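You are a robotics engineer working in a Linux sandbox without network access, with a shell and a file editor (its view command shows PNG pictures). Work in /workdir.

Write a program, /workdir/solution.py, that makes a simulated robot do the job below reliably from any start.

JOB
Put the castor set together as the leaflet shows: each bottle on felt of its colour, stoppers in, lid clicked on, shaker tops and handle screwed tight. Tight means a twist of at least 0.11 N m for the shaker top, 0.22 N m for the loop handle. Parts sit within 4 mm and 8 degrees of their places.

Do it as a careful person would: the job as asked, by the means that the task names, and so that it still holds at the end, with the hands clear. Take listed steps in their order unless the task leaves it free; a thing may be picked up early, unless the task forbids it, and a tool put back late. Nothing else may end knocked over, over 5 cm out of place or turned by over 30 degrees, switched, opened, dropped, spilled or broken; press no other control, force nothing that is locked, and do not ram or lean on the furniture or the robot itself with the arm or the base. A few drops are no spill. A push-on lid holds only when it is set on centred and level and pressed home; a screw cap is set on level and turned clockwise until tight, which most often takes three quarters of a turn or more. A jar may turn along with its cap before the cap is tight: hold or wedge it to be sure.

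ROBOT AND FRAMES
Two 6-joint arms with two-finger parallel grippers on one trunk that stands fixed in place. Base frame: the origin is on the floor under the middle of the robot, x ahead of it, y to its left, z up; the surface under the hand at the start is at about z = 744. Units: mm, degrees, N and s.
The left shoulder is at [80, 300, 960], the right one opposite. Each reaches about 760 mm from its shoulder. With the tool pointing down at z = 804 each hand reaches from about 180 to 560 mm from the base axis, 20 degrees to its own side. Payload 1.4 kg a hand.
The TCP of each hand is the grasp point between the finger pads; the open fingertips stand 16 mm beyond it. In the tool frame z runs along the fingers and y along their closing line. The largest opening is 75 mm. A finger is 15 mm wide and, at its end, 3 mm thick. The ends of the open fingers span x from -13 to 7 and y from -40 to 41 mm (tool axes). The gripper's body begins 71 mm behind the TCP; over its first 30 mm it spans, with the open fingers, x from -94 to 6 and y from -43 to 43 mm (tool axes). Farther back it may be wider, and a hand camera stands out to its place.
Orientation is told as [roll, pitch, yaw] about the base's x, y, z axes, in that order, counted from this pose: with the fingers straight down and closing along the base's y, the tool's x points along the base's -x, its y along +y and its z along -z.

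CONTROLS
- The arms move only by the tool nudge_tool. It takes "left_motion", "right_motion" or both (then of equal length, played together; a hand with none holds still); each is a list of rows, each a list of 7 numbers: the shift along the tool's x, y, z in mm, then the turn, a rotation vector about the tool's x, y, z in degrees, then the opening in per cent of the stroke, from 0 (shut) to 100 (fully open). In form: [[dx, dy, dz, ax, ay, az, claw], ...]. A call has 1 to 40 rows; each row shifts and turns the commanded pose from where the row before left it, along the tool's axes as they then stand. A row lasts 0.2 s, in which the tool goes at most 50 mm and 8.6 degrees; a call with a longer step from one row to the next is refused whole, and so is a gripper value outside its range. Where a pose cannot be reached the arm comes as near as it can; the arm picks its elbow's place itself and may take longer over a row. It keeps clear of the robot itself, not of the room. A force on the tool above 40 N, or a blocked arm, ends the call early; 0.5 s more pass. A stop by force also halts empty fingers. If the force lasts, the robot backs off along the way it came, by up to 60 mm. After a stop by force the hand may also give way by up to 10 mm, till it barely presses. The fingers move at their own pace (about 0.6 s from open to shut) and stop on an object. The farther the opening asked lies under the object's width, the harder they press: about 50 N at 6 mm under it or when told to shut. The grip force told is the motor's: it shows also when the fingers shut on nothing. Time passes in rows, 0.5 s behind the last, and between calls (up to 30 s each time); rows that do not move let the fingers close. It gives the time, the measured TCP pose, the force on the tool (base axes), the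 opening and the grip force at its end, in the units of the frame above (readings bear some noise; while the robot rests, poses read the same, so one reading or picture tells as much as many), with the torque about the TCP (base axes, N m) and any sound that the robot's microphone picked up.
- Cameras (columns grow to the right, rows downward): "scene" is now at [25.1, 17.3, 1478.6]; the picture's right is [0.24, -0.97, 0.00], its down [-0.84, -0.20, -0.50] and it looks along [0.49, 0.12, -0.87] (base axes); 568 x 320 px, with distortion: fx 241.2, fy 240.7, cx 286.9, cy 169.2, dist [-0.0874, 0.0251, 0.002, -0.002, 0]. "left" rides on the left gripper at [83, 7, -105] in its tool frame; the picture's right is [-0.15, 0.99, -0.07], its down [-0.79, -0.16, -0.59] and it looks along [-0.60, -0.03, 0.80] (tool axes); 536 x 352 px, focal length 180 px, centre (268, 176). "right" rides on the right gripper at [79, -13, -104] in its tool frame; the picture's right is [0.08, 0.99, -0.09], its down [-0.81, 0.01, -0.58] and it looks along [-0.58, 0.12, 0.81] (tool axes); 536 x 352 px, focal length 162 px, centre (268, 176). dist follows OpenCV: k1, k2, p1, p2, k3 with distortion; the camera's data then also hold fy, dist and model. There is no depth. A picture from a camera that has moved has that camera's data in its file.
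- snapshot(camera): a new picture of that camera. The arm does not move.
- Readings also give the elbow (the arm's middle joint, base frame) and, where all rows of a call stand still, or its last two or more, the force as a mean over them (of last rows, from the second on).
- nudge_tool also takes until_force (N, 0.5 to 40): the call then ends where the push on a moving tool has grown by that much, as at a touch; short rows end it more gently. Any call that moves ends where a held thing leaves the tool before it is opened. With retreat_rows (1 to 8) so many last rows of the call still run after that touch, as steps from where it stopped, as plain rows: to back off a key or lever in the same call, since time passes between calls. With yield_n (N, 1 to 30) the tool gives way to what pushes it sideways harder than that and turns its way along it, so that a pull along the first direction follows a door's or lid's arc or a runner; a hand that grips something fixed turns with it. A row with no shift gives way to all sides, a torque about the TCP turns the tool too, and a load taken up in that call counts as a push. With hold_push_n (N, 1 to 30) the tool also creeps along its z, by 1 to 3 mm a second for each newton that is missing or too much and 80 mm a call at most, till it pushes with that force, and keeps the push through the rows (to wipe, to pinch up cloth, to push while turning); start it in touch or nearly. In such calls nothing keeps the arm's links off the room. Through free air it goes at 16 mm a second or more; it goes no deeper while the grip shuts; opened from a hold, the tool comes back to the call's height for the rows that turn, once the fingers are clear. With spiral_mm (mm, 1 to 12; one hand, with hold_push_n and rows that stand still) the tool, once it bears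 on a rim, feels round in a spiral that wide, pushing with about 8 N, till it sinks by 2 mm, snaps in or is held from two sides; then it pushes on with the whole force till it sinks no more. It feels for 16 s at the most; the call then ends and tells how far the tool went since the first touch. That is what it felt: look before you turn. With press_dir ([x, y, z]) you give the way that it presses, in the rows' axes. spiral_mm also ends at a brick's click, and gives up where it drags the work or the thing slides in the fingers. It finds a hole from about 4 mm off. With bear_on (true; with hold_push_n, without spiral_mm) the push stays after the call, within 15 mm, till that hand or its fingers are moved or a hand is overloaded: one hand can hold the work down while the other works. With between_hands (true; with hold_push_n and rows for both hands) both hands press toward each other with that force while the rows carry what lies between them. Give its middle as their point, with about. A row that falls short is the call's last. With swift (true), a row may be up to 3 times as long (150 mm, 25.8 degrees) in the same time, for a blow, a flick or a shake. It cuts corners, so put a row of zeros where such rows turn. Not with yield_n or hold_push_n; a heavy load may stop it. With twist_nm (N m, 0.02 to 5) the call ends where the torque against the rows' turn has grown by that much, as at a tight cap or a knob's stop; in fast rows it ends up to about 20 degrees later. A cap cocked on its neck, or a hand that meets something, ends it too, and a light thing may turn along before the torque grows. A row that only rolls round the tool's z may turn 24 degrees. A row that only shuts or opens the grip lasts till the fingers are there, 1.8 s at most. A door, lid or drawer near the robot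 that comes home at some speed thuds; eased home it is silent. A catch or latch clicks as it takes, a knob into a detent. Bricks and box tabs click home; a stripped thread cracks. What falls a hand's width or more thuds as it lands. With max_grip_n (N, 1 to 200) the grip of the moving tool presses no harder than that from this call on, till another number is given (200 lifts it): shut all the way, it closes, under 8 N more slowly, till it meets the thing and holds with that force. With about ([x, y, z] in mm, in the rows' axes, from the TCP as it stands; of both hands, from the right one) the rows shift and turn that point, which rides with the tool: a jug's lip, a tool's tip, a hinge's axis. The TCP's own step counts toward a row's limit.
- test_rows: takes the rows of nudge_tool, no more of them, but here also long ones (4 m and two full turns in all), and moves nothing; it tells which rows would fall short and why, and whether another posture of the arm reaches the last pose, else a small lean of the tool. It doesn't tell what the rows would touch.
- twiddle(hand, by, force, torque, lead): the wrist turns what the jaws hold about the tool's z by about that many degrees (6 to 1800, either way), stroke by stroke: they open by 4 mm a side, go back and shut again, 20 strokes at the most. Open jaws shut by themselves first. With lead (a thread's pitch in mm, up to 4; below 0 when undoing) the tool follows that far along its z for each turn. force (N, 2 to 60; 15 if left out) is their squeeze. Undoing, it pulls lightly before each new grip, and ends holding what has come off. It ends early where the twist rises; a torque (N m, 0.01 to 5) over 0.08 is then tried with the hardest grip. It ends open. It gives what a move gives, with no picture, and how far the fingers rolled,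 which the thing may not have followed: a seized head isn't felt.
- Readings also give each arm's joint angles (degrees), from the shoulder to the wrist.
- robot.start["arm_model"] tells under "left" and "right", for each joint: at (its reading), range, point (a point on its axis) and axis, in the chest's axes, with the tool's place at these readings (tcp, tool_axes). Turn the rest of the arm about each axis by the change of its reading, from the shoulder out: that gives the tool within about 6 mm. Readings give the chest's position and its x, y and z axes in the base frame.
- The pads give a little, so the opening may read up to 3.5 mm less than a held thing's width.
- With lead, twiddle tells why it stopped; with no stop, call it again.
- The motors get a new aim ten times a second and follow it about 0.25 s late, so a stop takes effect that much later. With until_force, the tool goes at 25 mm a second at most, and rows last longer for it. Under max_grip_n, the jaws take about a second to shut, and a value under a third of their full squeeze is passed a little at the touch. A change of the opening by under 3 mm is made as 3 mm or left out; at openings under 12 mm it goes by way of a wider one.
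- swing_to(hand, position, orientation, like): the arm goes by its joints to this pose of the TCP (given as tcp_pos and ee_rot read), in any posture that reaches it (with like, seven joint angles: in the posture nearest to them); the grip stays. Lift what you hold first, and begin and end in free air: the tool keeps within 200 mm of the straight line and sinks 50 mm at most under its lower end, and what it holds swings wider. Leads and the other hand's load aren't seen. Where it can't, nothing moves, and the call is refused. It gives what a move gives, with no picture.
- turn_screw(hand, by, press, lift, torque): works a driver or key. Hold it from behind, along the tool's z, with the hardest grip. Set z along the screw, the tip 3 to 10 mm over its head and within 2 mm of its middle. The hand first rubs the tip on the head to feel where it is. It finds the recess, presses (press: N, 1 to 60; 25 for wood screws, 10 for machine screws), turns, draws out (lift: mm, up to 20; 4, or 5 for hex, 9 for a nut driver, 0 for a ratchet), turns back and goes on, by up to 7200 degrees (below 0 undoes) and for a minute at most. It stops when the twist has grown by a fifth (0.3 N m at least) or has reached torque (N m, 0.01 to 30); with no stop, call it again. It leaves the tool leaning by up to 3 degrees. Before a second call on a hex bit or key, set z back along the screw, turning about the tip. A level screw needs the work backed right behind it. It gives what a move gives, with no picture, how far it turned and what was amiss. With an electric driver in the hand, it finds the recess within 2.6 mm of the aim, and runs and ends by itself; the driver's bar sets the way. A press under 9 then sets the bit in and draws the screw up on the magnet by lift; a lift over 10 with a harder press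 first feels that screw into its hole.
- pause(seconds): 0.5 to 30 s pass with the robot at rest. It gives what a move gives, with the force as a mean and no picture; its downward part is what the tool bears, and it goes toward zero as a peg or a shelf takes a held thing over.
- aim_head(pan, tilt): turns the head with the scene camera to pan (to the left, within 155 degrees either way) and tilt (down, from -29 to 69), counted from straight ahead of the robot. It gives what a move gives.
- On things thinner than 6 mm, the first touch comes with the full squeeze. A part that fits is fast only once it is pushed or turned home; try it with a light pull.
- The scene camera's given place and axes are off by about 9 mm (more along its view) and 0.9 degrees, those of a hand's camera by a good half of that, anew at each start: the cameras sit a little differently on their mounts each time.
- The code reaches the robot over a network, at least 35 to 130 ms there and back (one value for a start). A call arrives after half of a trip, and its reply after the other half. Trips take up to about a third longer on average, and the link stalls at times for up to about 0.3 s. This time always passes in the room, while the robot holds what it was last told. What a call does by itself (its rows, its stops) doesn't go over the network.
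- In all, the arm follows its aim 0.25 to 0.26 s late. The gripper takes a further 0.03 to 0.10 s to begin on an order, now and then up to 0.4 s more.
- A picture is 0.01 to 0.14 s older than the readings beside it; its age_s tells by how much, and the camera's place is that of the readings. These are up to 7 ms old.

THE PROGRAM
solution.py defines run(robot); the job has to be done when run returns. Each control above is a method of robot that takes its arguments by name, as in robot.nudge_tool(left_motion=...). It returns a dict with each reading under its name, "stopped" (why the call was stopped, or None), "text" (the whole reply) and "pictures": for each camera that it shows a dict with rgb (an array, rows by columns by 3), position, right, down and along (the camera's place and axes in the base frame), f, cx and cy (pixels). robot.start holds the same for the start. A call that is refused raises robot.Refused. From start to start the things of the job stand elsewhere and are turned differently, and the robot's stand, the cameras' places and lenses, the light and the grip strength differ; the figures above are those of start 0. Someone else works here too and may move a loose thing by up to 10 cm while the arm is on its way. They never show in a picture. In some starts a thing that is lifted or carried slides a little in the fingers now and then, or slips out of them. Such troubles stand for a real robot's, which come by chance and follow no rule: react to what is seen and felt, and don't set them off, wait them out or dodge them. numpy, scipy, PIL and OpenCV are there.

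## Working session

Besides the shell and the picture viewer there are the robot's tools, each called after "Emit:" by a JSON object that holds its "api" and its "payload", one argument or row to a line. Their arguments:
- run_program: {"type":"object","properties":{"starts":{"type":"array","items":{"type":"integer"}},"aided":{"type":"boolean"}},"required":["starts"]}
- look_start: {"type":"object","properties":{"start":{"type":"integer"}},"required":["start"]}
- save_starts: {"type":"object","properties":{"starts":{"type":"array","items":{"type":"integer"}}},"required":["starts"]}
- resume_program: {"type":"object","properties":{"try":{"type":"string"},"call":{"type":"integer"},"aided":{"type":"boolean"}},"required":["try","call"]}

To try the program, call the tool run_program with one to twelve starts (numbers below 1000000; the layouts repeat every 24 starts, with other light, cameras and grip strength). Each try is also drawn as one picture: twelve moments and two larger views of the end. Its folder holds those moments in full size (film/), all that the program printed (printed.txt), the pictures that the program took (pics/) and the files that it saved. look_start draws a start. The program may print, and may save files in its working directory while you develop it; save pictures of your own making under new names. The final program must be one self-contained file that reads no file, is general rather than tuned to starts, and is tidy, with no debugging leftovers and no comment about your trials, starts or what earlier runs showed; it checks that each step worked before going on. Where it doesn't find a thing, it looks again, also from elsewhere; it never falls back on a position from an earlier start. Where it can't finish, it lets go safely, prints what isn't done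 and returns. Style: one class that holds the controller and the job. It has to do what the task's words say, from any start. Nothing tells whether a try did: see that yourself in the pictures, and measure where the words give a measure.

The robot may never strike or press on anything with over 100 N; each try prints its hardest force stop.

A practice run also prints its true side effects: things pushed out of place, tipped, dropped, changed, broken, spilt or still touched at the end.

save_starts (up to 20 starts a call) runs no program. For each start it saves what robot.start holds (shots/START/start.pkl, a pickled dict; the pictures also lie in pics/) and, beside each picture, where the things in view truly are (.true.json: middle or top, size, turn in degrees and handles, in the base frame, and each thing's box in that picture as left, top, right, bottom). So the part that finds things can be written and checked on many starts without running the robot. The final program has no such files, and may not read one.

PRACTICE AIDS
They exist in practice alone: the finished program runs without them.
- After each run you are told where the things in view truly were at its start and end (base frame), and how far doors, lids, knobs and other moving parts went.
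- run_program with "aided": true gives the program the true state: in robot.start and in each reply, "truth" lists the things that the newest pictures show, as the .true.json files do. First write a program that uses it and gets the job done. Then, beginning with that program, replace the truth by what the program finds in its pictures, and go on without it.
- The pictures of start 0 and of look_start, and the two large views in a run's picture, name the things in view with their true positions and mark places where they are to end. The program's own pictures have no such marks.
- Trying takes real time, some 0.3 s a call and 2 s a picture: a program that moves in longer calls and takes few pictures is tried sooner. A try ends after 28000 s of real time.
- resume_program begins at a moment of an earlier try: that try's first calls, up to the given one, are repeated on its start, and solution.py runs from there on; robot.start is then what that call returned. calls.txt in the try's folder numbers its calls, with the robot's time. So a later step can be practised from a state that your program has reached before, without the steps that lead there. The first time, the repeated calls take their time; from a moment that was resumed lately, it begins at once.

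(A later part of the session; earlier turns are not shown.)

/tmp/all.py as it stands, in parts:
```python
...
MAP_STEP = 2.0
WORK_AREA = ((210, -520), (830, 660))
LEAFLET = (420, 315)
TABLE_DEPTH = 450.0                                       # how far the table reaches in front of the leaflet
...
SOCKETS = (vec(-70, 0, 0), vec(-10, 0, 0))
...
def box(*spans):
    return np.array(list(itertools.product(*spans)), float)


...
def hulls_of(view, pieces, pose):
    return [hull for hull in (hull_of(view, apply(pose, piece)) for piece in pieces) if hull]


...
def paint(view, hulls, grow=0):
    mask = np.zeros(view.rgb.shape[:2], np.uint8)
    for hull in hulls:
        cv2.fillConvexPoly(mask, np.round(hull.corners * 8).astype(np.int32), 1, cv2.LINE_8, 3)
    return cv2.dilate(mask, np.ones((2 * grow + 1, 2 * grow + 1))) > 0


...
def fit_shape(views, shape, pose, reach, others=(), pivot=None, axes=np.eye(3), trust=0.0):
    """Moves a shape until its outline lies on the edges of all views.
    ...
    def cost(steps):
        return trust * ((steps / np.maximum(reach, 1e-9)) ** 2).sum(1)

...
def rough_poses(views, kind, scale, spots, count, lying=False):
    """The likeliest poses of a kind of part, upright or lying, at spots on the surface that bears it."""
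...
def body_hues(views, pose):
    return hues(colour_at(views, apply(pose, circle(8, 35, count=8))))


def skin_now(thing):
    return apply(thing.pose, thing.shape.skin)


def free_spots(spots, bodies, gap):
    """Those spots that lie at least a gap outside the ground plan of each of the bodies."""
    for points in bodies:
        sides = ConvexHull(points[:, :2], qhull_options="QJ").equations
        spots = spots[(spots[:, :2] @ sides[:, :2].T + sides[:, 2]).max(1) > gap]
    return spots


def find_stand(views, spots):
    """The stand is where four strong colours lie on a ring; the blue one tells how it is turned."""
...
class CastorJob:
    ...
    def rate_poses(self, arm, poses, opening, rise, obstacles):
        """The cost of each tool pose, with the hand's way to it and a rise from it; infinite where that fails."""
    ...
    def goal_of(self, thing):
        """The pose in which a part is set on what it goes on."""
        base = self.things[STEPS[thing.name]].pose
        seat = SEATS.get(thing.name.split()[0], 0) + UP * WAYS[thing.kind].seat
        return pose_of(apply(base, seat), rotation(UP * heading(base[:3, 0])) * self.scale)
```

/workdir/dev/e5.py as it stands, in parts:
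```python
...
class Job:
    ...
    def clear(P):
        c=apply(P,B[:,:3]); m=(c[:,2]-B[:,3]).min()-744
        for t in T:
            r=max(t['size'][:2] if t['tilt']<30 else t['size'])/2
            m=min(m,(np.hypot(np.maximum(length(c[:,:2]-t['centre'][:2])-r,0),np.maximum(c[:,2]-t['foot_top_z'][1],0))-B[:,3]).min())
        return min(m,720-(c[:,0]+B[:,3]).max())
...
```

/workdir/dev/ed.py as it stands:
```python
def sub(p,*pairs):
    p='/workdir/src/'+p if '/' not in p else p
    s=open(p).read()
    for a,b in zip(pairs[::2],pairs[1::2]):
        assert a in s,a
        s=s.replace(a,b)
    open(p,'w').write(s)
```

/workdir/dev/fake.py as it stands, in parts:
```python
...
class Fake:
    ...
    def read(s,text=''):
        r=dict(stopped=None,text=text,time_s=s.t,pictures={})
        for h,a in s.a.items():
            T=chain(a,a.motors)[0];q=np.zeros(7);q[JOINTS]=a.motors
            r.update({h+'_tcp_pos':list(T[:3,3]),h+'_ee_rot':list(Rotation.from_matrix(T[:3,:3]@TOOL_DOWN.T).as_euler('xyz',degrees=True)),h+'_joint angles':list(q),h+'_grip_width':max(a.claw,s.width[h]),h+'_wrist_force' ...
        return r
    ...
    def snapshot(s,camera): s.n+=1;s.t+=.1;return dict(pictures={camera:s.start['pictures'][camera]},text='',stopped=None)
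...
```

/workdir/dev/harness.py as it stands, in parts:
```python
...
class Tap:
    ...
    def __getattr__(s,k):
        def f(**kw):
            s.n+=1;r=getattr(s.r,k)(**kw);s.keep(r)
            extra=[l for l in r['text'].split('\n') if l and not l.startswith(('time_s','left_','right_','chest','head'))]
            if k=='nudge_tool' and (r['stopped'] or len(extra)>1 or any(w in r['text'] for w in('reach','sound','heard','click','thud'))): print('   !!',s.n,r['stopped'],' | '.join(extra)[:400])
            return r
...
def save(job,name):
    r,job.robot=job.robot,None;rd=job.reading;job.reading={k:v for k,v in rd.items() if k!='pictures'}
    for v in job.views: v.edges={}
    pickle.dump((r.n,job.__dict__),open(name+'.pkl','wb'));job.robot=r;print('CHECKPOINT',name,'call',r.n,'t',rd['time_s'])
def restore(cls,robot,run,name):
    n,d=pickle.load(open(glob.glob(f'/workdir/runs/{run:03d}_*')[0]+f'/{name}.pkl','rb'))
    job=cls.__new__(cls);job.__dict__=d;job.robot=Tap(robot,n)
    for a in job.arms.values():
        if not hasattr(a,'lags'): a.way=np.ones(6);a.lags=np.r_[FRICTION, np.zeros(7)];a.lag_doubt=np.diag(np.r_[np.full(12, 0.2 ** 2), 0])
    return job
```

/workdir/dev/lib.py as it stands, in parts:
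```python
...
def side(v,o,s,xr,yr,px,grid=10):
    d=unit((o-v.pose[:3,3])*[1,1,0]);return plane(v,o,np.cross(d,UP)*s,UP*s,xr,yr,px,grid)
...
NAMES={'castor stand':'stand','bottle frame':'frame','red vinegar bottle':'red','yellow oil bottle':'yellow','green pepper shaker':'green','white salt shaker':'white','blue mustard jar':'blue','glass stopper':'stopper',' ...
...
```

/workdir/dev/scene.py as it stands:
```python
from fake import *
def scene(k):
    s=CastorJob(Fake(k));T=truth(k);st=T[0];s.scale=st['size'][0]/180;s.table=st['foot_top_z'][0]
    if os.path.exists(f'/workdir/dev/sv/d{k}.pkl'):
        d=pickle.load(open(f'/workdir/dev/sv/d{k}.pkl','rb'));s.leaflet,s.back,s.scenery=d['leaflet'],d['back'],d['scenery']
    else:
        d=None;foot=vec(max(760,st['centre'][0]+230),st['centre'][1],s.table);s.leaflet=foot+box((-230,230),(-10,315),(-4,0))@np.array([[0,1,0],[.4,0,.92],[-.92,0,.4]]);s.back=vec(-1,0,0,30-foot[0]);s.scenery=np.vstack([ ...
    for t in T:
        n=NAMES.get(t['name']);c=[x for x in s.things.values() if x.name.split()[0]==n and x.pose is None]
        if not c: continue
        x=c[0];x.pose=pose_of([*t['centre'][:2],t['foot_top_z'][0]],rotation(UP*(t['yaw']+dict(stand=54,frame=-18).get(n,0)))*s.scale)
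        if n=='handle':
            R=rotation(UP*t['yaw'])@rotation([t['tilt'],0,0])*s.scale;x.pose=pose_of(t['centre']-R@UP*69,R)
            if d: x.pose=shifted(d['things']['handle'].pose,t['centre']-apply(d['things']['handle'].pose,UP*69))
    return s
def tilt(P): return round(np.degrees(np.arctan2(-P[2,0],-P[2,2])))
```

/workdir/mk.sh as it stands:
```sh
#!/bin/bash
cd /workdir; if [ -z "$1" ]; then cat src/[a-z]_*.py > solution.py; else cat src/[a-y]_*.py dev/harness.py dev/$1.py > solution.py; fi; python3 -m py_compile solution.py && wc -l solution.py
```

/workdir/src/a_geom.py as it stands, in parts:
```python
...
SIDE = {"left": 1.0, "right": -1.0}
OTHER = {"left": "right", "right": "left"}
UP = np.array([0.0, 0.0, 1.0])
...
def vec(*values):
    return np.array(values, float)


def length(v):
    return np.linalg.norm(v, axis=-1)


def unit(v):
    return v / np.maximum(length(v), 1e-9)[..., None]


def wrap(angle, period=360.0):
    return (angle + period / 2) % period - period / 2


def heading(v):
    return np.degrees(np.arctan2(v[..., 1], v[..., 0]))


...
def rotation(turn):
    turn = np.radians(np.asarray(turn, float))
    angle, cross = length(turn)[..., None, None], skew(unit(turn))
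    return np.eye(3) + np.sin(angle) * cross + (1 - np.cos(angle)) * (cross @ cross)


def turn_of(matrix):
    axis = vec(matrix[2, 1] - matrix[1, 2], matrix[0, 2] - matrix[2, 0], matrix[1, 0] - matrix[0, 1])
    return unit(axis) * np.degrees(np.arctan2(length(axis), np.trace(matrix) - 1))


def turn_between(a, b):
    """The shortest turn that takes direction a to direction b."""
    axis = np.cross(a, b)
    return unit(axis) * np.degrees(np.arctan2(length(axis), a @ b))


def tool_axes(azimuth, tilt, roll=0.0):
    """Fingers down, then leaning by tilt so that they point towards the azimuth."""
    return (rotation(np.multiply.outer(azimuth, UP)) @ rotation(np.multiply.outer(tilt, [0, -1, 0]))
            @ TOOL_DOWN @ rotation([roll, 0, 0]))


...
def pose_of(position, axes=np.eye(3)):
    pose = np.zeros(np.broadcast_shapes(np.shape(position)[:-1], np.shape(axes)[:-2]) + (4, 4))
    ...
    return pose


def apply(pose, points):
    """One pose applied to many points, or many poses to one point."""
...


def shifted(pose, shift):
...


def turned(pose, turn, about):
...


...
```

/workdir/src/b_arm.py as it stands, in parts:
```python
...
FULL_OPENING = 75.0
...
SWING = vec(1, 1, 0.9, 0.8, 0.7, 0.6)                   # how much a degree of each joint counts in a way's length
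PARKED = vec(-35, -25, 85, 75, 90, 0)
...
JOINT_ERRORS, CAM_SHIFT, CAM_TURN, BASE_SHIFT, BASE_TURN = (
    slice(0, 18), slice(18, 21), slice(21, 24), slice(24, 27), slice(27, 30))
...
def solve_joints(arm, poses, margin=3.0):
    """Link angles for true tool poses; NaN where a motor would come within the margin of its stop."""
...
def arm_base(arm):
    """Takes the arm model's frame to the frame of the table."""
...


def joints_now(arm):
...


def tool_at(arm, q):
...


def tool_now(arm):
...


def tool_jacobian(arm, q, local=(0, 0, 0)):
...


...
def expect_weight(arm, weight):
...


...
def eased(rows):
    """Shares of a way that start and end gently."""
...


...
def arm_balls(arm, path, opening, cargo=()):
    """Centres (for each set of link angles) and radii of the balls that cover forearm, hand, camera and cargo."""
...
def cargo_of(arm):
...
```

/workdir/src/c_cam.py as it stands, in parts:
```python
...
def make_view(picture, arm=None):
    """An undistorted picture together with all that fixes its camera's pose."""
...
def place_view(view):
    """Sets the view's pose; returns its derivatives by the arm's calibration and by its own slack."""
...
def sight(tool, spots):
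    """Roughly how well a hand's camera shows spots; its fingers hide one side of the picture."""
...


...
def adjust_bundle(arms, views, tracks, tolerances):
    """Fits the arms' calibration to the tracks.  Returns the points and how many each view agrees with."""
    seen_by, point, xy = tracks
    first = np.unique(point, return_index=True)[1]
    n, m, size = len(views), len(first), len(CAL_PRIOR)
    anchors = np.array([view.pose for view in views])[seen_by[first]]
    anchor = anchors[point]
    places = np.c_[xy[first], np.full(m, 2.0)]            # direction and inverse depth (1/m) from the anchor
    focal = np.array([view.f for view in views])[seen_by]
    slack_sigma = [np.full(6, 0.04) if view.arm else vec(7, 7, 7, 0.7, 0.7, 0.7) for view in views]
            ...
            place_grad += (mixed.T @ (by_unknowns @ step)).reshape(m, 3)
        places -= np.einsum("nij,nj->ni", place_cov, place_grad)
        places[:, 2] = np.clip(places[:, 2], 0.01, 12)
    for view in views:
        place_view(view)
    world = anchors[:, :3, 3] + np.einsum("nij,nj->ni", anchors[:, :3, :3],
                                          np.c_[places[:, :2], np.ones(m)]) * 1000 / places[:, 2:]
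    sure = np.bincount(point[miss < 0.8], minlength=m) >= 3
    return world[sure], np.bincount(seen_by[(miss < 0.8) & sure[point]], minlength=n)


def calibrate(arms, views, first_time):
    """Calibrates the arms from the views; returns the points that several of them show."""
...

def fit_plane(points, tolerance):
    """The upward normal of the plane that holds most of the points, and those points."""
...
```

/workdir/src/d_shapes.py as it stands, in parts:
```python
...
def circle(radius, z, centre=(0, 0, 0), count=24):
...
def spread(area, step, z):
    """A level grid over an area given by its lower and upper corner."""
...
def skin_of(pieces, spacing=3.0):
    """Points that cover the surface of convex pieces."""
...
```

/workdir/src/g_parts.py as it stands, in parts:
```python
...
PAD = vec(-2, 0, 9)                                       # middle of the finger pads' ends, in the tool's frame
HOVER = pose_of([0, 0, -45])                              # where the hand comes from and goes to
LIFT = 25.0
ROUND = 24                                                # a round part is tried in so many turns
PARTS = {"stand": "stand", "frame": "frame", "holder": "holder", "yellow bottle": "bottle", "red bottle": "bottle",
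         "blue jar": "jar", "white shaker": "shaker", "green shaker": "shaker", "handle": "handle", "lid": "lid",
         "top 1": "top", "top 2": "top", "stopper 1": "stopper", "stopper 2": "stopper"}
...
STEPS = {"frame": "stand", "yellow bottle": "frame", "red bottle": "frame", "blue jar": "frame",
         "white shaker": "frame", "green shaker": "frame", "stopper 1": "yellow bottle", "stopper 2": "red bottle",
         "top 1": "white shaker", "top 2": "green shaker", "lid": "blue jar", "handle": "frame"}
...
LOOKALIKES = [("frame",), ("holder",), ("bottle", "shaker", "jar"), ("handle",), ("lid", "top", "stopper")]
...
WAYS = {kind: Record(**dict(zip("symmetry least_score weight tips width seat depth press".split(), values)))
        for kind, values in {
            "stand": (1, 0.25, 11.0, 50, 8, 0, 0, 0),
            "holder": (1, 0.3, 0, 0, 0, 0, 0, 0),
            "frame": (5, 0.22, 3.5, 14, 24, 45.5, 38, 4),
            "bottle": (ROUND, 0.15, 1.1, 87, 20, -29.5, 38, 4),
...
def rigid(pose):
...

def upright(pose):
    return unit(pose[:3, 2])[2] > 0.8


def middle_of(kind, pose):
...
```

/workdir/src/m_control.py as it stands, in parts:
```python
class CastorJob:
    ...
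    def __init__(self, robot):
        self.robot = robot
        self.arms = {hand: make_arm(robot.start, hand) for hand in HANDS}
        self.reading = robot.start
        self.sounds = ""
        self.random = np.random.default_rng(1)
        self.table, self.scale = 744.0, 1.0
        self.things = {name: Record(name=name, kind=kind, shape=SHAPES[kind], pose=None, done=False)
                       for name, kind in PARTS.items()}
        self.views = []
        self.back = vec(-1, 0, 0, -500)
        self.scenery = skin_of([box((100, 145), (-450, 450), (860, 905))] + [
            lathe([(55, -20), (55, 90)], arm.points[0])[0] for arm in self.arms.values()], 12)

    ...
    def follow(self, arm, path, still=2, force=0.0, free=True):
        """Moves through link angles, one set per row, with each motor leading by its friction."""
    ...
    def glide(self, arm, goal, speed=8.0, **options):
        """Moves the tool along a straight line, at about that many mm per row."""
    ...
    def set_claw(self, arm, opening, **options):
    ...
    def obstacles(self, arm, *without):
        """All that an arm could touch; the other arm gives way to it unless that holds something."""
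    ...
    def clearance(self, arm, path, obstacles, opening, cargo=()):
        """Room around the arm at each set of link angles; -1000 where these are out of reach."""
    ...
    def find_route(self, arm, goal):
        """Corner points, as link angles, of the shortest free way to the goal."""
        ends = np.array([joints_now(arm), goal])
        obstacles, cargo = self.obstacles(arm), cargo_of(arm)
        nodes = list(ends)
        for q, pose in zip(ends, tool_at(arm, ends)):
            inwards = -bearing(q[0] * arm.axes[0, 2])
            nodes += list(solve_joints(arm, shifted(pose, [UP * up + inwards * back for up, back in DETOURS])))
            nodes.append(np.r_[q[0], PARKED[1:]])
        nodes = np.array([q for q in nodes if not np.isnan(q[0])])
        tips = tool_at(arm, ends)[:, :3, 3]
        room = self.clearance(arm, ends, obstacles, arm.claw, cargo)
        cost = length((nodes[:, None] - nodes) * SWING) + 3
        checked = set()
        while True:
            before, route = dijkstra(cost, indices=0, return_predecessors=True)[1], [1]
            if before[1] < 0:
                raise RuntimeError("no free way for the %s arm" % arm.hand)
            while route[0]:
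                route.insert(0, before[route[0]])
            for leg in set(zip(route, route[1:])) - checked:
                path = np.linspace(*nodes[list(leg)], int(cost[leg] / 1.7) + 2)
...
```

```bash
cd /workdir && cat > src/n_survey.py <<'E'
    # ------------------------------------------------------------ looking around

    def look(self, arm):
        """A picture of a hand's camera; what the hand holds is masked, except in its attribute whole."""
        view = make_view(self.robot.snapshot(camera=arm.hand)["pictures"][arm.hand], arm)
        if arm.held:
            view.whole = Record(**{**vars(view), "edges": {}})
            view.clear = view.clear * ~paint(view, hulls_of(view, arm.held.shape.pieces, view.tool @ arm.grip), 2)
        return view

    def visit(self, arm, stops, last=None):
        """Takes a picture at each set of link angles that the arm finds a way to."""
        stops, views = list(stops), []
        while stops:
            ahead = length((np.array(stops) - arm.motors) * SWING)
            stop = stops.pop(np.argmin(ahead if last is None else ahead - length((np.array(stops) - last) * SWING)))
            if self.travel(arm, stop, needed=False):
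                views.append(self.look(arm))
        return views

    def tour(self, arm, count, spots, views, forward=(230, 620), tilts=(-30, 45), rivals=20):
        """Adds pictures of the spots to the views, from varied poses above everything that stands on the table."""
        draw, cargo = self.random.uniform, cargo_of(arm)
        tips = draw(*np.transpose([forward, (-70, 520), (170, 255)]), (600, 3)) * [1, SIDE[arm.hand], 1] + UP * self.table
        poses = np.array([pose_of(tip, tool_axes(heading(tip - arm.points[0]) + draw(-75, 75), draw(*tilts), draw(-25, 25)))
                          for tip in tips])
        stops = solve_joints(arm, poses, 6)
        free = self.clearance(arm, stops, self.obstacles(arm), arm.claw, cargo) > 40
        free = np.nonzero(free & (tips @ self.back[:3] > self.back[3]))[0]
        seen, chosen = sum(sight(view.tool, spots) for view in views), []
        for group in np.array_split(free[:rivals * count], count):
            if len(group):
                best = max(group, key=lambda i: np.sum(sight(poses[i], spots) / (0.5 + seen) ** 2))
                seen = seen + sight(poses[best], spots)
                chosen.append(stops[best])
        views += self.visit(arm, chosen)

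    def viewpoints(self, arm, spot, near, count, distance=70):
        """Link angles, not far from a given set, at which the camera sees a spot from other sides."""
        tilt, azimuth, back = box(range(-30, 71, 20), range(0, 360, 24), distance + vec(0, 45, 100, 170)).T
        axes = tool_axes(azimuth, tilt)
        poses = pose_of(spot - axes[..., 0] * 25 - axes[..., 2] * back[:, None], axes)
        stops = solve_joints(arm, poses, 6)
        free = self.clearance(arm, stops, self.obstacles(arm), arm.claw, cargo_of(arm)) > 25
        stops, eyes = stops[free], apply(poses[free], arm.mount[:3, 3]) - spot
        taken, chosen = [apply(tool_at(arm, near), arm.mount[:3, 3]) - spot], []
        for _ in range(min(count, len(stops))):
            apart = np.degrees(np.arccos(np.clip(unit(eyes) @ unit(np.array(taken)).T, -1, 1))).min(1)
            best = (np.minimum(apart, 50) - length(eyes) / 6 - length((stops - near) * SWING) / 7).argmax()
            taken.append(eyes[best])
            chosen.append(stops[best])
        return chosen

    def survey(self):
        """Calibrates the arms, first from close by and then from as far out as the leaflet allows."""
        arms, views = list(self.arms.values()), self.views
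        for arm in arms:
            self.tour(arm, 16, spread(WORK_AREA, 40, self.table), views, (290, 460), (-20, 30), 3)
        self.find_leaflet(calibrate(arms, views, True))
        for arm in arms[::-1]:
            self.tour(arm, 7, self.table_spots(30), views, (470, 680), (0, 45), 3)
            self.tour(arm, 5, self.table_spots(30), views)
        calibrate(arms, views, False)

    def take_stock(self):
        """Finds the stand, which gives the table's height and the set's size, and then all other parts."""
        stand, views = self.things["stand"], self.views
        for attempt in range(4):
            for arm in self.arms.values() if attempt else ():
                self.tour(arm, 5, self.table_spots(30), views)
            if stand.pose is None:
                fit = find_stand(views, self.table_spots(MAP_STEP))
                if fit.score < WAYS["stand"].least_score:
                    continue
                self.scale = float(length(fit.pose[:3, 0]))
                stand.pose = plumb(fit.pose)
                self.level_table(unit(fit.pose[:3, 2]), fit.pose[:3, 3])
            self.detect(views, self.table_spots(3))
            if len(self.known()) == len(PARTS):
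                break
        if any(self.things[name].pose is None for name in ("stand", "frame")):
            raise RuntimeError("the stand and the frame were not both found")
        feet = np.array([thing.pose[:3, 3] for thing in self.known() if abs(thing.pose[2, 3] - self.table) < 6])
        spans = feet - feet.mean(0)
        slope = np.linalg.solve(spans[:, :2].T @ spans[:, :2] + 200 ** 2 * np.eye(2), spans[:, :2].T @ spans[:, 2])
        self.level_table(unit(np.r_[-slope, 1]), feet.mean(0))
        views.clear()

    def find_leaflet(self, points):
        """Adds the leaflet to the scenery; its line marks the back of the table."""
        x, y, z = points.T
        normal, face = fit_plane(points[(x > 450) & (x < 1100) & (abs(y) < 650) & (abs(z - self.table - 170) < 120)], 4)
        across = unit(np.cross(UP, normal))
        slope = np.cross(normal, across)
        ends = np.percentile(face @ across, [1, 99])
        foot = face.mean(0) + across * (ends.mean() - face.mean(0) @ across)
        foot -= slope * (foot[2] - self.table) / slope[2]
        half = max(np.ptp(ends) / 2 + 20, LEAFLET[0] - np.ptp(ends) / 2)
        self.leaflet = foot + box((-half, half), (-10, LEAFLET[1]), (-4, 0)) @ np.array([across, slope, normal])
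        self.scenery = np.vstack([self.scenery, skin_of([self.leaflet], 5)])
        front = unit(normal * [1, 1, 0])
        self.back = np.r_[front, front @ foot + 30]

    def level_table(self, normal, about):
        """Turns the frame of reference until the table, which has this normal, is level in it."""
        change = turned(np.eye(4), turn_between(normal, UP), about)
        for arm in self.arms.values():
            base = change @ arm_base(arm)
            arm.cal[BASE_TURN], arm.cal[BASE_SHIFT] = turn_of(base[:3, :3]), apply(base, arm.points[0]) - arm.points[0]
        for view in self.views:
            place_view(view)
        for thing in self.known():
            thing.pose[:3, 3] = apply(change, thing.pose[:3, 3])
        self.table = about[2]

    def known(self, *without):
        return [thing for thing in self.things.values() if thing.pose is not None and all(thing is not x for x in without)]

    def around(self, spot, *without):
        held = [arm.held for arm in self.arms.values()]
        return [thing for thing in self.known(*without, *held) if length(thing.pose[:2, 3] - spot[:2]) < 190]

    def table_spots(self, step, edge=0.0):
        spots = spread(WORK_AREA, step, self.table)
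        ahead = spots @ self.back[:3] - self.back[3]
        return free_spots(spots[(ahead > edge - 70) & (ahead < TABLE_DEPTH - edge)], [self.leaflet], edge + 5)

    def detect(self, views, spots, lying=False):
        """Looks among the spots for every part whose place is not known."""
        for kinds in LOOKALIKES:
            wanted = [thing for thing in self.things.values() if thing.kind in kinds and thing.pose is None]
            free, holder = free_spots(spots, map(skin_now, self.known()), 5), self.things["holder"].pose
            if not wanted or not len(free):
                continue
            poses = [holder @ pose_of(at + 12 * UP) for at in SOCKETS if "stopper" in kinds and holder is not None]
            for kind in sorted({thing.kind for thing in wanted}):
                for pose in rough_poses(views, kind, self.scale, free, 5, lying or kind == "handle"):
                    if all(length(pose[:3, 3] - other[:3, 3]) > 4 for other in poses):
                        poses.append(pose)
            finds = []
            for pose in poses:
                colours = body_hues(views, pose)
                names = [name for name, kind in PARTS.items() if kind in kinds
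                         and ("jar" not in kinds or name.startswith(max(colours, key=colours.get)))]
                fits = {kind: refine(views, kind, pose, self.around(pose[:3, 3])) for kind in map(PARTS.get, names)}
                kind = max(fits, key=lambda k: fits[k].score)
                finds += [(fits[kind], thing) for thing in wanted if thing.name in names and thing.kind == kind]
            for fit, thing in sorted(finds, key=lambda find: -find[0].score):
                taken = [middle_of(other.kind, other.pose) for other in self.known() if other.kind in kinds]
                if (thing.pose is None and fit.score > WAYS[thing.kind].least_score
                        and all(length(spot - middle_of(thing.kind, fit.pose)) > 24 for spot in taken)):
                    thing.pose = fit.pose

    def search(self, arm, thing):
        """Looks for a part that is not where it was: first close by, then all over the table."""
        spot, thing.pose = thing.last_seen if thing.pose is None else thing.pose[:3, 3], None
        thing.last_seen = spot
        spots = self.table_spots(3)
        views = self.visit(arm, self.viewpoints(arm, vec(*spot[:2], self.table + 30), joints_now(arm), 5, 150))
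        for attempt in range(3):
            for scout in self.arms.values() if attempt else ():
                self.tour(scout, 7, self.table_spots(30), views)
            area = spots if attempt else spots[length(spots[:, :2] - spot[:2]) < 130 + thing.shape.height / 2]
            self.detect(views, area)
            if thing.pose is not None:
                return
        raise RuntimeError("the %s cannot be found" % thing.name)

    def refit(self, views, thing, reach=6.0):
        """Fits a part anew.  Returns False, and leaves its pose, if the views do not show it there."""
        fit = refine(views, thing.kind, thing.pose, self.around(thing.pose[:3, 3], thing), reach + 2)
        there = fit.score > 0.8 * WAYS[thing.kind].least_score and length((fit.pose - thing.pose)[:2, 3]) < reach
        if there:
            thing.pose = fit.pose
        return there

    def inspect(self, arm, spot, tool, count=2):
        """Pictures of a spot from several sides; the last is taken with the tool at the given pose."""
        last = solve_joints(arm, tool, 0)
        if np.isnan(last[0]):
            raise RuntimeError("a pose is out of reach")
        views = self.visit(arm, self.viewpoints(arm, spot, last, count), last)
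        self.travel(arm, last)
        return views + [self.look(arm)]

E
cat > src/q_hand.py <<'E'
    # ------------------------------------------------------------ taking and setting down

    def grasp(self, thing, choice, looks=2, force=200):
        """Closes a hand on a part, after making sure where that is."""
        arm, grip = choice.arm, inverse(rigid(thing.pose)) @ choice.tool
        arm.claw = min(choice.width + 15, FULL_OPENING)
        if not self.refit(self.inspect(arm, apply(choice.tool, PAD), choice.tool @ HOVER, looks), thing):
            self.lose(thing)
        tool = rigid(thing.pose) @ grip
        self.glide(arm, tool @ pose_of([0, 0, -25]), still=0)
        self.glide(arm, tool, 6)
        if length(apply(tool_now(arm), PAD) - apply(tool, PAD)) > 8:
            raise RuntimeError("the hand does not get to the %s" % thing.name)
        self.settle(arm, tool, within=1.5, tries=3)
        self.bear(arm, still=0)
        self.set_claw(arm, 0, max_grip_n=force)
        if abs(arm.opening + 1 - choice.width) > 4.5:
            self.set_claw(arm, choice.width + 15)
            raise RuntimeError("the fingers missed the %s" % thing.name)

    def take(self, thing, choice):
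        arm = choice.arm
        self.grasp(thing, choice)
        grip = inverse(tool_now(arm)) @ thing.pose
        axis = unit(grip[:3, 2])
        if abs(axis[1]) < 0.15:                           # the pads centre and straighten what they close on
            between = grip[:3, 3] + axis * (axis @ (PAD - grip[:3, 3]))
            grip = shifted(turned(grip, turn_between(axis, unit(axis * [1, 0, 1])), between), [0, -between[1], 0])
        arm.held, arm.grip, arm.width = thing, grip, arm.opening
        expect_weight(arm, WAYS[thing.kind].weight * self.scale ** 3)
        self.glide(arm, shifted(tool_now(arm), UP * LIFT), 6)
        self.check_grip(arm, self.look(arm))

    def carried(self, arm):
        """The pose of the held part."""
        thing = arm.held
        thing.pose = tool_now(arm) @ arm.grip
        if arm.opening < 4:
            arm.held = None
            self.lose(thing)
        return thing.pose

    def check_grip(self, arm, view):
        pose, tool = self.carried(arm), view.tool
        axes = np.c_[np.cross(tool[:3, 1], UP), tool[:3, 1], UP]
        return fit_shape([view.whole], arm.held.shape, pose, [3, 1, 8, 0, 6, 0], (), apply(tool, PAD), axes, 0.05)

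    def tool_for(self, arm, goal, tool):
        """The tool pose near a planned one that gives the held part the goal's place and axis."""
        pose = tool @ arm.grip
        tool = turned(tool, turn_between(unit(pose[:3, 2]), unit(goal[:3, 2])), pose[:3, 3])
        if arm.held.kind == "frame":
            tool = turned(tool, UP * wrap(heading(goal[:3, 0]) - heading((tool @ arm.grip)[:3, 0]), 72), pose[:3, 3])
        return shifted(tool, goal[:3, 3] - pose[:3, 3])

    def lower(self, arm, tool):
        """Goes down to a tool pose, or until something bears the hand; returns the height that is left."""
        left = tool_now(arm)[2, 3] - tool[2, 3]
        while left > -1.5:
            self.glide(arm, shifted(tool, UP * max(left - 10, -3)), 4, free=False, still=0)
            before, left = left, tool_now(arm)[2, 3] - tool[2, 3]
            if before - left < 1:
                break
        return left

    def insert(self, arm, tool, depth):
        """Lowers the held part into its seat; where it catches on the rim, it is tried a little to each side."""
        for offset in PROBES:
            q = solve_joints(arm, shifted(tool, UP * depth + offset), -3)
            if np.isnan(q[0]):
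                continue
            q[1] += 3.5 / tool_jacobian(arm, q)[2, 1]
            above = tool_at(arm, q)
            self.glide(arm, shifted(above, UP * 4), 5)
            self.settle(arm, above, arm.grip[:3, 3], 0.6, fresh=True)
            self.carried(arm)
            if self.dip(arm, tool_now(arm)[2, 3] - tool[2, 3] - depth + 3.5) and self.lower(arm, shifted(tool, offset)) < 4:
                return
        self.glide(arm, shifted(tool, UP * (depth + LIFT)))
        raise RuntimeError("the %s does not go into its seat" % arm.held.name)

    def release(self, arm):
        """Opens the hand and draws it back."""
        if arm.held:
            self.carried(arm)
        expect_weight(arm, 0)
        self.bear(arm)
        self.set_claw(arm, arm.opening + 13)
        arm.held = None
        self.glide(arm, tool_now(arm) @ HOVER)

    def carry(self, thing):
        """Brings a part to its place, or to where it can be taken anew on the way there."""
        goal, way = self.goal_of(thing), WAYS[thing.kind]
        take, put, stop = self.plan_carry(thing, goal)
        arm, base, depth = take.arm, self.things[STEPS[thing.name]], way.depth * self.scale
        self.take(thing, take)
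        if stop is goal:
            over = shifted(self.tool_for(arm, goal, put.tool), UP * (depth + LIFT - 5))
            views = self.inspect(arm, goal[:3, 3] + UP * depth, over)
            self.check_grip(arm, views[-1])
            if not self.refit(views, base):
                self.lose(base)
            stop = self.goal_of(thing)
            self.insert(arm, self.tool_for(arm, stop, put.tool), depth)
            self.bear(arm, way.press)
            if thing.kind in THREADS:
                self.start_thread(arm, thing)
        else:
            tool = self.tool_for(arm, stop, put.tool)
            self.travel(arm, shifted(tool, UP * (LIFT - 5)))
            self.lower(arm, tool)
        self.release(arm)
        if upright(stop):
            thing.pose = pose_of(stop[:3, 3], plumb(thing.pose)[:3, :3])
        self.review(arm, thing)

    def review(self, arm, thing):
        """Sees where a part has come to rest."""
        views = [self.look(arm)] + self.visit(arm, self.viewpoints(arm, middle_of(thing.kind, thing.pose), joints_now(arm), 1))
        if not self.refit(views, thing):
            self.lose(thing)

    def arc(self, arm, thing, angles):
        """Tool poses that turn a part clockwise about its upright axis."""
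        return turned(tool_now(arm), np.multiply.outer(angles, -UP), thing.pose[:3, 3])

    def start_thread(self, arm, thing):
        """Turns a part that has just been set on as far as the grip allows, so that its thread takes."""
        self.carried(arm)
        poses = self.arc(arm, thing, np.arange(0.0, 200, 4))
        costs = self.rate_poses(arm, poses, arm.opening + 13, 0, self.obstacles(arm))
        count = np.cumprod(costs < max(12, costs[0] + 2)).sum()
        if count > 1:
            self.follow(arm, solve_joints(arm, poses[1:count]), 1, WAYS[thing.kind].press, False)

E
python3 - <<'E'
import sys;sys.path.insert(0,'/workdir/dev')
from ed import sub
sub('g_parts.py','def upright(','''def plumb(pose):
    return pose_of(pose[:3, 3], rotation(turn_between(unit(pose[:3, 2]), UP)) @ pose[:3, :3])


def upright(''','ROUND = 24 ','''PROBES = np.vstack([np.zeros(3), circle(1.5, 0, count=4), circle(2.8, 0, count=8)])
THREADS = ("top", "handle")
ROUND = 24 ''')
sub('c_cam.py','''    return world[sure], np.bincount(seen_by[(miss < 0.8) & sure[point]], minlength=n)''','    return world[sure]',
'''Returns the points and how many each view agrees with.''','Returns the points that several views agree on.')
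s=open('/workdir/src/m_control.py').read()
a=s.index('        checked = set()')
s=s[:a]+'''        floor = max([skin_now(thing)[:, 2].max() for thing in self.known(arm.held) if not thing.done], default=0) + 10
        checked = set()
        while True:
            before, route = dijkstra(cost, indices=0, return_predecessors=True)[1], [1]
            if before[1] < 0:
                return None
            while route[0]:
                route.insert(0, before[route[0]])
            if checked >= set(zip(route, route[1:])):
                return nodes[route]
            leg = min(set(zip(route, route[1:])) - checked)
            checked.add(leg)
            path = np.linspace(*nodes[list(leg)], int(cost[leg] / 1.7) + 2)
            way = tool_at(arm, path)[:, :3, 3]
            needed = (np.minimum(room, 14) - 2 + 0.3 * np.maximum(length(way[:, None] - tips) - 25, 0)).min(1)
            centres, radii = arm_balls(arm, path[1:], arm.claw, cargo)
            # Loose things may have been moved, so ways that pass over all of them are preferred.
            cost[leg] += 0.4 * length(np.diff(way[:, :2], axis=0))[(centres[..., 2] - radii).min(1) < floor].sum()
            if (self.clearance(arm, path, obstacles, arm.claw, cargo) < np.minimum(needed, 28)).any():
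                cost[leg] = cost[leg[::-1]] = np.inf

    def travel(self, arm, goal, still=3, needed=True):
        """Takes the arm to link angles or a tool pose, around whatever is in the way."""
        other = self.arms[OTHER[arm.hand]]
        if goal is not PARKED and not other.held:
            self.park(other)
        goal = goal if goal.ndim == 1 else solve_joints(arm, goal, 0)
        corners = None if np.isnan(goal[0]) else self.find_route(arm, goal)
        if corners is None:
            if needed:
                raise RuntimeError("there is no free way for the %s arm" % arm.hand)
            return False
        path = [a + (b - a) * eased(length((b - a) * SWING) / 5)[:, None] for a, b in zip(corners, corners[1:])]
        if not self.follow(arm, np.vstack(path), still):
            raise RuntimeError("the %s arm was stopped on its way" % arm.hand)
        return True

    def park(self, arm):
        if np.abs(joints_now(arm) - PARKED).max() > 6:
            self.travel(arm, PARKED, 0)

'''
open('/workdir/src/m_control.py','w').write(s)
sub('m_control.py','of the shortest free way to the goal.','of the shortest free way to the goal, if there is one.','done=False)','done=False, last_seen=vec(450, 0, 0))')
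E
cat > dev/dev2.py <<'E'
LOG=[];FITS=[];_refine=refine
def refine(views,kind,*a,**k):
    f=_refine(views,kind,*a,**k);FITS.append(f);return f
def P(*a):
    print(*[np.round(x,1) if isinstance(x,(np.ndarray,float,list)) else x for x in a],file=open('log.txt','a'))
def tilt(P): return round(np.degrees(np.arctan2(-P[2,0],-P[2,2])))
class Dev(CastorJob):
    def look(s,arm):
        v=super().look(arm)
        if s.known():
            for x in s.robot.truth:
                c=[t for t in s.known() if t.name.split()[0]==NAMES.get(x['name'])];d=min([length(middle_of(t.kind,t.pose)[:2]-x['centre'][:2]) for t in c]+[999])
                if 22<d<999 and not any(t is a.held for t in c for a in s.arms.values()) and getattr(s,'said',0)!=x['centre']: s.said=x['centre'];P('   TRUTH off',x['name'],round(d),x['centre'],x['tilt'],'call',s.robot.n)
            if not s.views: pickle.dump(Record(n=s.robot.n,rgb=cv2.imencode('.png',v.rgb)[1],pose=v.pose,tool=v.tool,f=v.f,centre=v.centre,opening=arm.opening,hand=arm.hand,held=arm.held and arm.held.name,grip=arm.grip,poses={k:t.pose for k,t in s.things.items()},truth=s.robot.truth),open('views.pkl','ab'))
        return v
    def tr(s,t,pose=None):
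        pose=t.pose if pose is None else pose;c=[x for x in s.robot.truth if NAMES.get(x['name'])==t.name.split()[0]]
        if not c or pose is None: return ''
        m=middle_of(t.kind,pose);x=min(c,key=lambda x:length(m-x['centre']));return f"e-t {np.round(m-x['centre'],1)} t{x['tilt']} y{x['yaw']:.0f}"
    def F(s,a): return np.array(s.reading[a.hand+'_wrist_force'])
    def refit(s,views,t,reach=6.):
        r=super().refit(views,t,reach);f=FITS[-1];P('  fit',s.robot.n,t.name,len(views),'' if r else 'LOST',f.step[:6 if t.kind in('frame','stand','handle') else 3],int(100*f.score),s.tr(t,f.pose));return r
    def check_grip(s,a,v):
        f=super().check_grip(a,v);P('  held',s.robot.n,f.step[[0,1,2,4]],int(100*f.score),a.opening,s.tr(a.held));return f
    def plan_carry(s,t,g):
        r=super().plan_carry(t,g);P(t.name.upper(),r[0].arm.hand,tilt(r[0].tool),tilt(r[1].tool),'cost',r[0].cost,r[1].cost,'' if r[2] is g else 'STAGE %s'%r[2][:2,3],'call',s.robot.n,'t',s.reading['time_s']);return r
    def dip(s,a,d,*k):
        z=tool_now(a)[2,3];r=super().dip(a,d,*k);P('  dip',s.robot.n,r,d,z-tool_now(a)[2,3],s.F(a),'settled',s.err[:3]);return r
    def settle(s,*a,**k): s.err=super().settle(*a,**k);return s.err
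    def lower(s,a,T):
        r=super().lower(a,T);P('  lower',r,(tool_now(a)@a.grip-T@a.grip)[:2,3],s.F(a));return r
    def bear(s,a,force=0.,still=1):
        z=tool_now(a)[:3,3];super().bear(a,force,still)
        if force>5: P('  bear',force,tool_now(a)[:3,3]-z,s.F(a),a.opening,s.tr(a.held) if a.held else '')
    def lose(s,t):
        t.last_seen,t.pose=t.pose[:3,3],None;raise RuntimeError('the %s is not where it was'%t.name)
def run(robot): main(robot)
E
cat > dev/e14.py <<'E'
def main(robot):
    s=Dev(Tap(robot));t0=time.time();s.survey();V=list(s.views);s.take_stock()
    P('stock',s.scale*100,s.table,[t.name for t in s.things.values() if t.pose is None].__repr__(),time.process_time());s.views=V;save(s,'cal');s.views=[];del V
    s.things['stand'].done=True
    for n in STEPS:
        t=s.things[n]
        for i in range(4):
            try:
                if t.pose is None: s.search(min(s.arms.values(),key=lambda a:length(a.points[0]-t.last_seen)),t);P(' found',s.tr(t))
                s.carry(t)
                if length((t.pose-s.goal_of(t))[:3,3])<8: t.done=True;P('  => ',(t.pose-s.goal_of(t))[:3,3]);break
            except RuntimeError as e:
                P('ERR',e,s.robot.n)
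                if t.pose is not None: save(s,'fail');return
        else: save(s,'fail');return
        if n in('green shaker','stopper 2','lid','handle'): save(s,n.split()[0])
E
sed -i 's/else cat src\/\[a-y\]_\*.py dev\/harness.py/else cat src\/[a-y]_*.py dev\/harness.py dev\/dev2.py/' mk.sh
python3 - <<'E'
import sys;sys.path.insert(0,'/workdir/dev')
from ed import sub
sub('/workdir/dev/harness.py',"print('   !!'","P('   !!'","print('CHECKPOINT'","P('CHECKPOINT'","[:400]","[:200]","glob.glob(f'/workdir/runs/{run:03d}_*')[0]+f'/{name}.pkl'","f'/workdir/runs/{run}/{name}.pkl'")
E
cat > dev/smoke.py <<'E'
from scene import *
import lib
os.chdir('/tmp');open('log.txt','w')
exec(open('/workdir/dev/harness.py').read()+open('/workdir/dev/dev2.py').read()+open(f'/workdir/dev/{sys.argv[1]}.py').read(),lib.__dict__)
k=int(sys.argv[2]);D=lib.Dev
def survey(s):
    r=s.robot;s.__dict__.update(scene(k).__dict__);s.robot=r
    for a in s.arms.values(): s.tour(a,2,s.table_spots(30),[])
D.survey=survey;D.take_stock=lambda s:0
lib.fit_shape=lambda v,sh,pose,*a,**k:Record(pose=pose,step=np.zeros(7),score=.5,count=100)
g=D.grasp
def grasp(s,t,c,*a,**k): s.robot.r.width[c.arm.hand]=c.width;return g(s,t,c,*a,**k)
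D.grasp=grasp
t0=time.time();F=Fake(k);lib.main(F);print('real',time.time()-t0,'sim',F.t,'calls',F.n);os.system("grep -v '^  ' log.txt|tail -%s"%(sys.argv[3] if len(sys.argv)>3 else 30))
E
cd dev && export OPENBLAS_NUM_THREADS=1 && python3 smoke.py e14 2
```

```text
stock 98.3 750.0 [] 1.4
CHECKPOINT cal call 10 t 28.9
FRAME left 10 10 cost 3.4 3.5  call 10 t 28.9
YELLOW BOTTLE left 30 30 cost 3.8 3.7  call 46 t 108.6
RED BOTTLE left 40 40 cost 4.5 4.2  call 80 t 187.3
BLUE JAR left 20 20 cost 3.4 3.4  call 114 t 264.0
WHITE SHAKER left 10 10 cost 3.3 3.5  call 147 t 334.7
GREEN SHAKER left 20 20 cost 3.4 3.5  call 181 t 410.6
CHECKPOINT green call 214 t 481.5
STOPPER 1 left 10 10 cost 3.4 4.1  call 214 t 481.5
STOPPER 2 left 40 40 cost 4.4 5.1  call 244 t 542.6
CHECKPOINT stopper call 274 t 598.7
TOP 1 left 40 40 cost 6.5 5.4  call 274 t 598.7
TOP 2 left 20 20 cost 5.7 4.7  call 303 t 659.0
LID left 20 20 cost 5.7 4.6  call 333 t 722.7
CHECKPOINT lid call 362 t 786.2
HANDLE right 1 8 cost 4.8 4.8 STAGE [ 267.4 -192.6] call 362 t 786.2
HANDLE left -22 70 cost 7.7 6.5  call 385 t 837.8
CHECKPOINT handle call 417 t 915.3
real 53.948198080062866 sim 915.4000000000624 calls 417
```

```bash
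cd /workdir && ./mk.sh e14
```

```text
1730 solution.py
```

Emit:
{"api": "run_program", "payload": {
  "starts": [0,2,10,15],
  "aided": true
}}

```text
start 0: the program ran to its end; ended at 934 s after 460 calls; force stops 0; side effects: castor oil stopper is still touched; picture: runs/023_start0/film.png
truly, at the start (base frame, mm): castor stand middle [485.0, 175.0, 788.0], turned 105.0 degrees; bottle frame middle [377.0, -186.0, 759.0], turned 10.0 degrees; red vinegar bottle middle [384.0, 407.0, 800.0], turned 62.0 degrees; yellow oil bottle middle [278.0, 338.0, 800.0], turned -9.0 degrees; green pepper shaker middle [431.0, 451.0, 792.0], turned 131.0 degrees; white salt shaker middle [252.0, 416.0, 792.0], turned 66.0 degrees; blue mustard jar middle [616.0, 405.0, 788.0], turned -3.0 degrees; glass stopper middle [642.0, -122.0, 767.0], turned 47.0 degrees; glass stopper middle [503.0, -217.0, 767.0], turned -47.0 degrees; shaker top middle [411.0, -61.0, 756.0], turned 122.0 degrees; shaker top middle [324.0, -51.0, 756.0], turned -51.0 degrees; mustard lid middle [336.0, 132.0, 761.0], turned -24.0 degrees; loop handle middle [619.0, -1.0, 755.0], turned -53.0 degrees; stopper holder middle [605.0, -198.0, 759.0], turned -52.0 degrees
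truly, at the end (base frame, mm): castor stand middle [485.0, 175.0, 788.0], turned 105.0 degrees; bottle frame middle [488.0, 171.0, 808.0], turned 32.0 degrees; red vinegar bottle middle [430.0, 196.0, 817.0], turned 29.0 degrees; yellow oil bottle middle [485.0, 236.0, 841.0], turned -23.0 degrees; green pepper shaker middle [542.0, 191.0, 809.0], turned 85.0 degrees; white salt shaker middle [448.0, 130.0, 809.0], turned -11.0 degrees; blue mustard jar middle [518.0, 126.0, 805.0], turned -34.0 degrees; glass stopper middle [642.0, -122.0, 767.0], turned 47.0 degrees; glass stopper middle [482.0, 235.0, 915.0], turned -3.0 degrees; shaker top middle [411.0, -61.0, 756.0], turned 122.0 degrees; shaker top middle [324.0, -51.0, 756.0], turned -51.0 degrees; mustard lid middle [336.0, 132.0, 761.0], turned -24.0 degrees; loop handle middle [619.0, -1.0, 755.0], turned -53.0 degrees; leaflet middle [786.0, 94.0, 876.0], turned -85.0 degrees

start 2: the program ran to its end; ended at 926 s after 458 calls; force stops 0; side effects: castor vinegar stopper is still touched; picture: runs/023_start2/film.png
truly, at the start (base frame, mm): castor stand middle [446.0, 106.0, 790.0], turned -90.0 degrees; bottle frame middle [347.0, -108.0, 763.0], turned 115.0 degrees; red vinegar bottle middle [653.0, 85.0, 801.0], turned -26.0 degrees; yellow oil bottle middle [623.0, 448.0, 801.0], turned 76.0 degrees; green pepper shaker middle [281.0, 149.0, 794.0], turned 9.0 degrees; white salt shaker middle [409.0, 297.0, 794.0], turned -140.0 degrees; blue mustard jar middle [460.0, 403.0, 790.0], turned -79.0 degrees; glass stopper middle [518.0, 271.0, 771.0], turned -130.0 degrees; glass stopper middle [617.0, 44.0, 771.0], turned -177.0 degrees; shaker top middle [675.0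, 386.0, 761.0], turned -149.0 degrees; shaker top middle [532.0, 548.0, 761.0], turned -159.0 degrees; mustard lid middle [446.0, 518.0, 766.0], turned -106.0 degrees; loop handle middle [565.0, -262.0, 763.0], turned 46.0 degrees; stopper holder middle [488.0, -135.0, 763.0], turned -83.0 degrees
truly, at the end (base frame, mm): castor stand middle [446.0, 107.0, 790.0], turned -90.0 degrees; bottle frame middle [450.0, 110.0, 808.0], turned 127.0 degrees; red vinegar bottle middle [429.0, 159.0, 816.0], turned -21.0 degrees; yellow oil bottle middle [488.0, 140.0, 854.0], turned 35.0 degrees; green pepper shaker middle [490.0, 76.0, 809.0], turned 30.0 degrees; white salt shaker middle [391.0, 107.0, 809.0], turned -164.0 degrees; blue mustard jar middle [429.0, 55.0, 805.0], turned -134.0 degrees; glass stopper middle [492.0, 138.0, 916.0], turned -154.0 degrees; glass stopper middle [617.0, 44.0, 771.0], turned -177.0 degrees; shaker top middle [675.0, 386.0, 761.0], turned -149.0 degrees; loop handle middle [565.0, -262.0, 763.0], turned 46.0 degrees; stopper holder middle [488.0, -135.0, 763.0], turned -83.0 degrees; leaflet middle [817.0, 104.0, 882.0], turned -87.0 degrees

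start 10: the program ran to its end; ended at 1188 s after 586 calls; force stops 0; side effects: castor oil stopper is still touched; picture: runs/023_start10/film.png
truly, at the start (base frame, mm): castor stand middle [394.0, 204.0, 781.0], turned -165.0 degrees; bottle frame middle [405.0, -44.0, 754.0], turned -79.0 degrees; red vinegar bottle middle [347.0, 432.0, 792.0], turned -154.0 degrees; yellow oil bottle middle [619.0, 469.0, 792.0], turned 7.0 degrees; green pepper shaker middle [554.0, 220.0, 785.0], turned 61.0 degrees; white salt shaker middle [581.0, 296.0, 785.0], turned 42.0 degrees; blue mustard jar middle [408.0, 601.0, 781.0], turned -81.0 degrees; glass stopper middle [565.0, 150.0, 762.0], turned -106.0 degrees; glass stopper middle [678.0, 62.0, 762.0], turned -78.0 degrees; shaker top middle [262.0, 352.0, 752.0], turned 164.0 degrees; shaker top middle [298.0, 608.0, 752.0], turned 88.0 degrees; mustard lid middle [288.0, 413.0, 756.0], turned 46.0 degrees; loop handle middle [460.0, -170.0, 750.0], turned -13.0 degrees; stopper holder middle [631.0, -38.0, 754.0], turned -20.0 degrees
truly, at the end (base frame, mm): castor stand middle [395.0, 204.0, 781.0], turned -165.0 degrees; bottle frame middle [393.0, 200.0, 800.0], turned -22.0 degrees; red vinegar bottle middle [340.0, 209.0, 842.0], turned 166.0 degrees; yellow oil bottle middle [381.0, 258.0, 808.0], turned -23.0 degrees; green pepper shaker middle [441.0, 234.0, 801.0], turned 61.0 degrees; white salt shaker middle [376.0, 153.0, 801.0], turned 15.0 degrees; blue mustard jar middle [438.0, 170.0, 797.0], turned -142.0 degrees; glass stopper middle [381.0, 258.0, 867.0], turned -60.0 degrees; glass stopper middle [341.0, 209.0, 906.0], turned -123.0 degrees; shaker top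 middle [262.0, 352.0, 752.0], turned 164.0 degrees; shaker top middle [298.0, 608.0, 752.0], turned 88.0 degrees; mustard lid middle [288.0, 413.0, 756.0], turned 46.0 degrees; loop handle middle [460.0, -170.0, 750.0], turned -13.0 degrees; stopper holder middle [631.0, -38.0, 754.0], turned -20.0 degrees; leaflet middle [770.0, 217.0, 873.0], turned -76.0 degrees

start 15: the program ran to its end; ended at 1007 s after 490 calls; force stops 0; side effects: castor oil stopper is still touched; picture: runs/023_start15/film.png
truly, at the start (base frame, mm): castor stand middle [533.0, 67.0, 771.0], turned -132.0 degrees; bottle frame middle [254.0, -164.0, 746.0], turned 8.0 degrees; red vinegar bottle middle [622.0, 363.0, 781.0], turned -143.0 degrees; yellow oil bottle middle [565.0, 318.0, 781.0], turned -124.0 degrees; green pepper shaker middle [791.0, 286.0, 775.0], turned 47.0 degrees; white salt shaker middle [322.0, -1.0, 775.0], turned -117.0 degrees; blue mustard jar middle [444.0, 242.0, 771.0], turned 51.0 degrees; glass stopper middle [331.0, 130.0, 753.0], turned 61.0 degrees; glass stopper middle [463.0, -263.0, 753.0], turned -66.0 degrees; shaker top middle [390.0, 124.0, 744.0], turned -139.0 degrees; shaker top middle [378.0, 176.0, 744.0], turned -164.0 degrees; mustard lid middle [708.0, 176.0, 748.0], turned -14.0 degrees; loop handle middle [385.0, -304.0, 753.0], turned -30.0 degrees; stopper holder middle [432.0, -231.0, 746.0], turned -134.0 degrees
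truly, at the end (base frame, mm): castor stand middle [533.0, 67.0, 771.0], turned -132.0 degrees; bottle frame middle [538.0, 67.0, 788.0], turned 85.0 degrees; red vinegar bottle middle [489.0, 42.0, 796.0], turned -168.0 degrees; yellow oil bottle middle [495.0, 102.0, 796.0], turned -154.0 degrees; green pepper shaker middle [554.0, 115.0, 789.0], turned -9.0 degrees; white salt shaker middle [544.0, 19.0, 789.0], turned -97.0 degrees; blue mustard jar middle [584.0, 63.0, 786.0], turned 43.0 degrees; glass stopper middle [331.0, 130.0, 753.0], turned 61.0 degrees; glass stopper middle [495.0, 103.0, 887.0], turned 16.0 degrees; shaker top middle [390.0, 124.0, 744.0], turned -139.0 degrees; shaker top middle [378.0, 176.0, 744.0], turned -164.0 degrees; mustard lid middle [708.0, 176.0, 748.0], turned -14.0 degrees; leaflet middle [781.0, -89.0, 866.0], turned -121.0 degrees; stopper holder middle [432.0, -231.0, 746.0], turned -134.0 degrees
```

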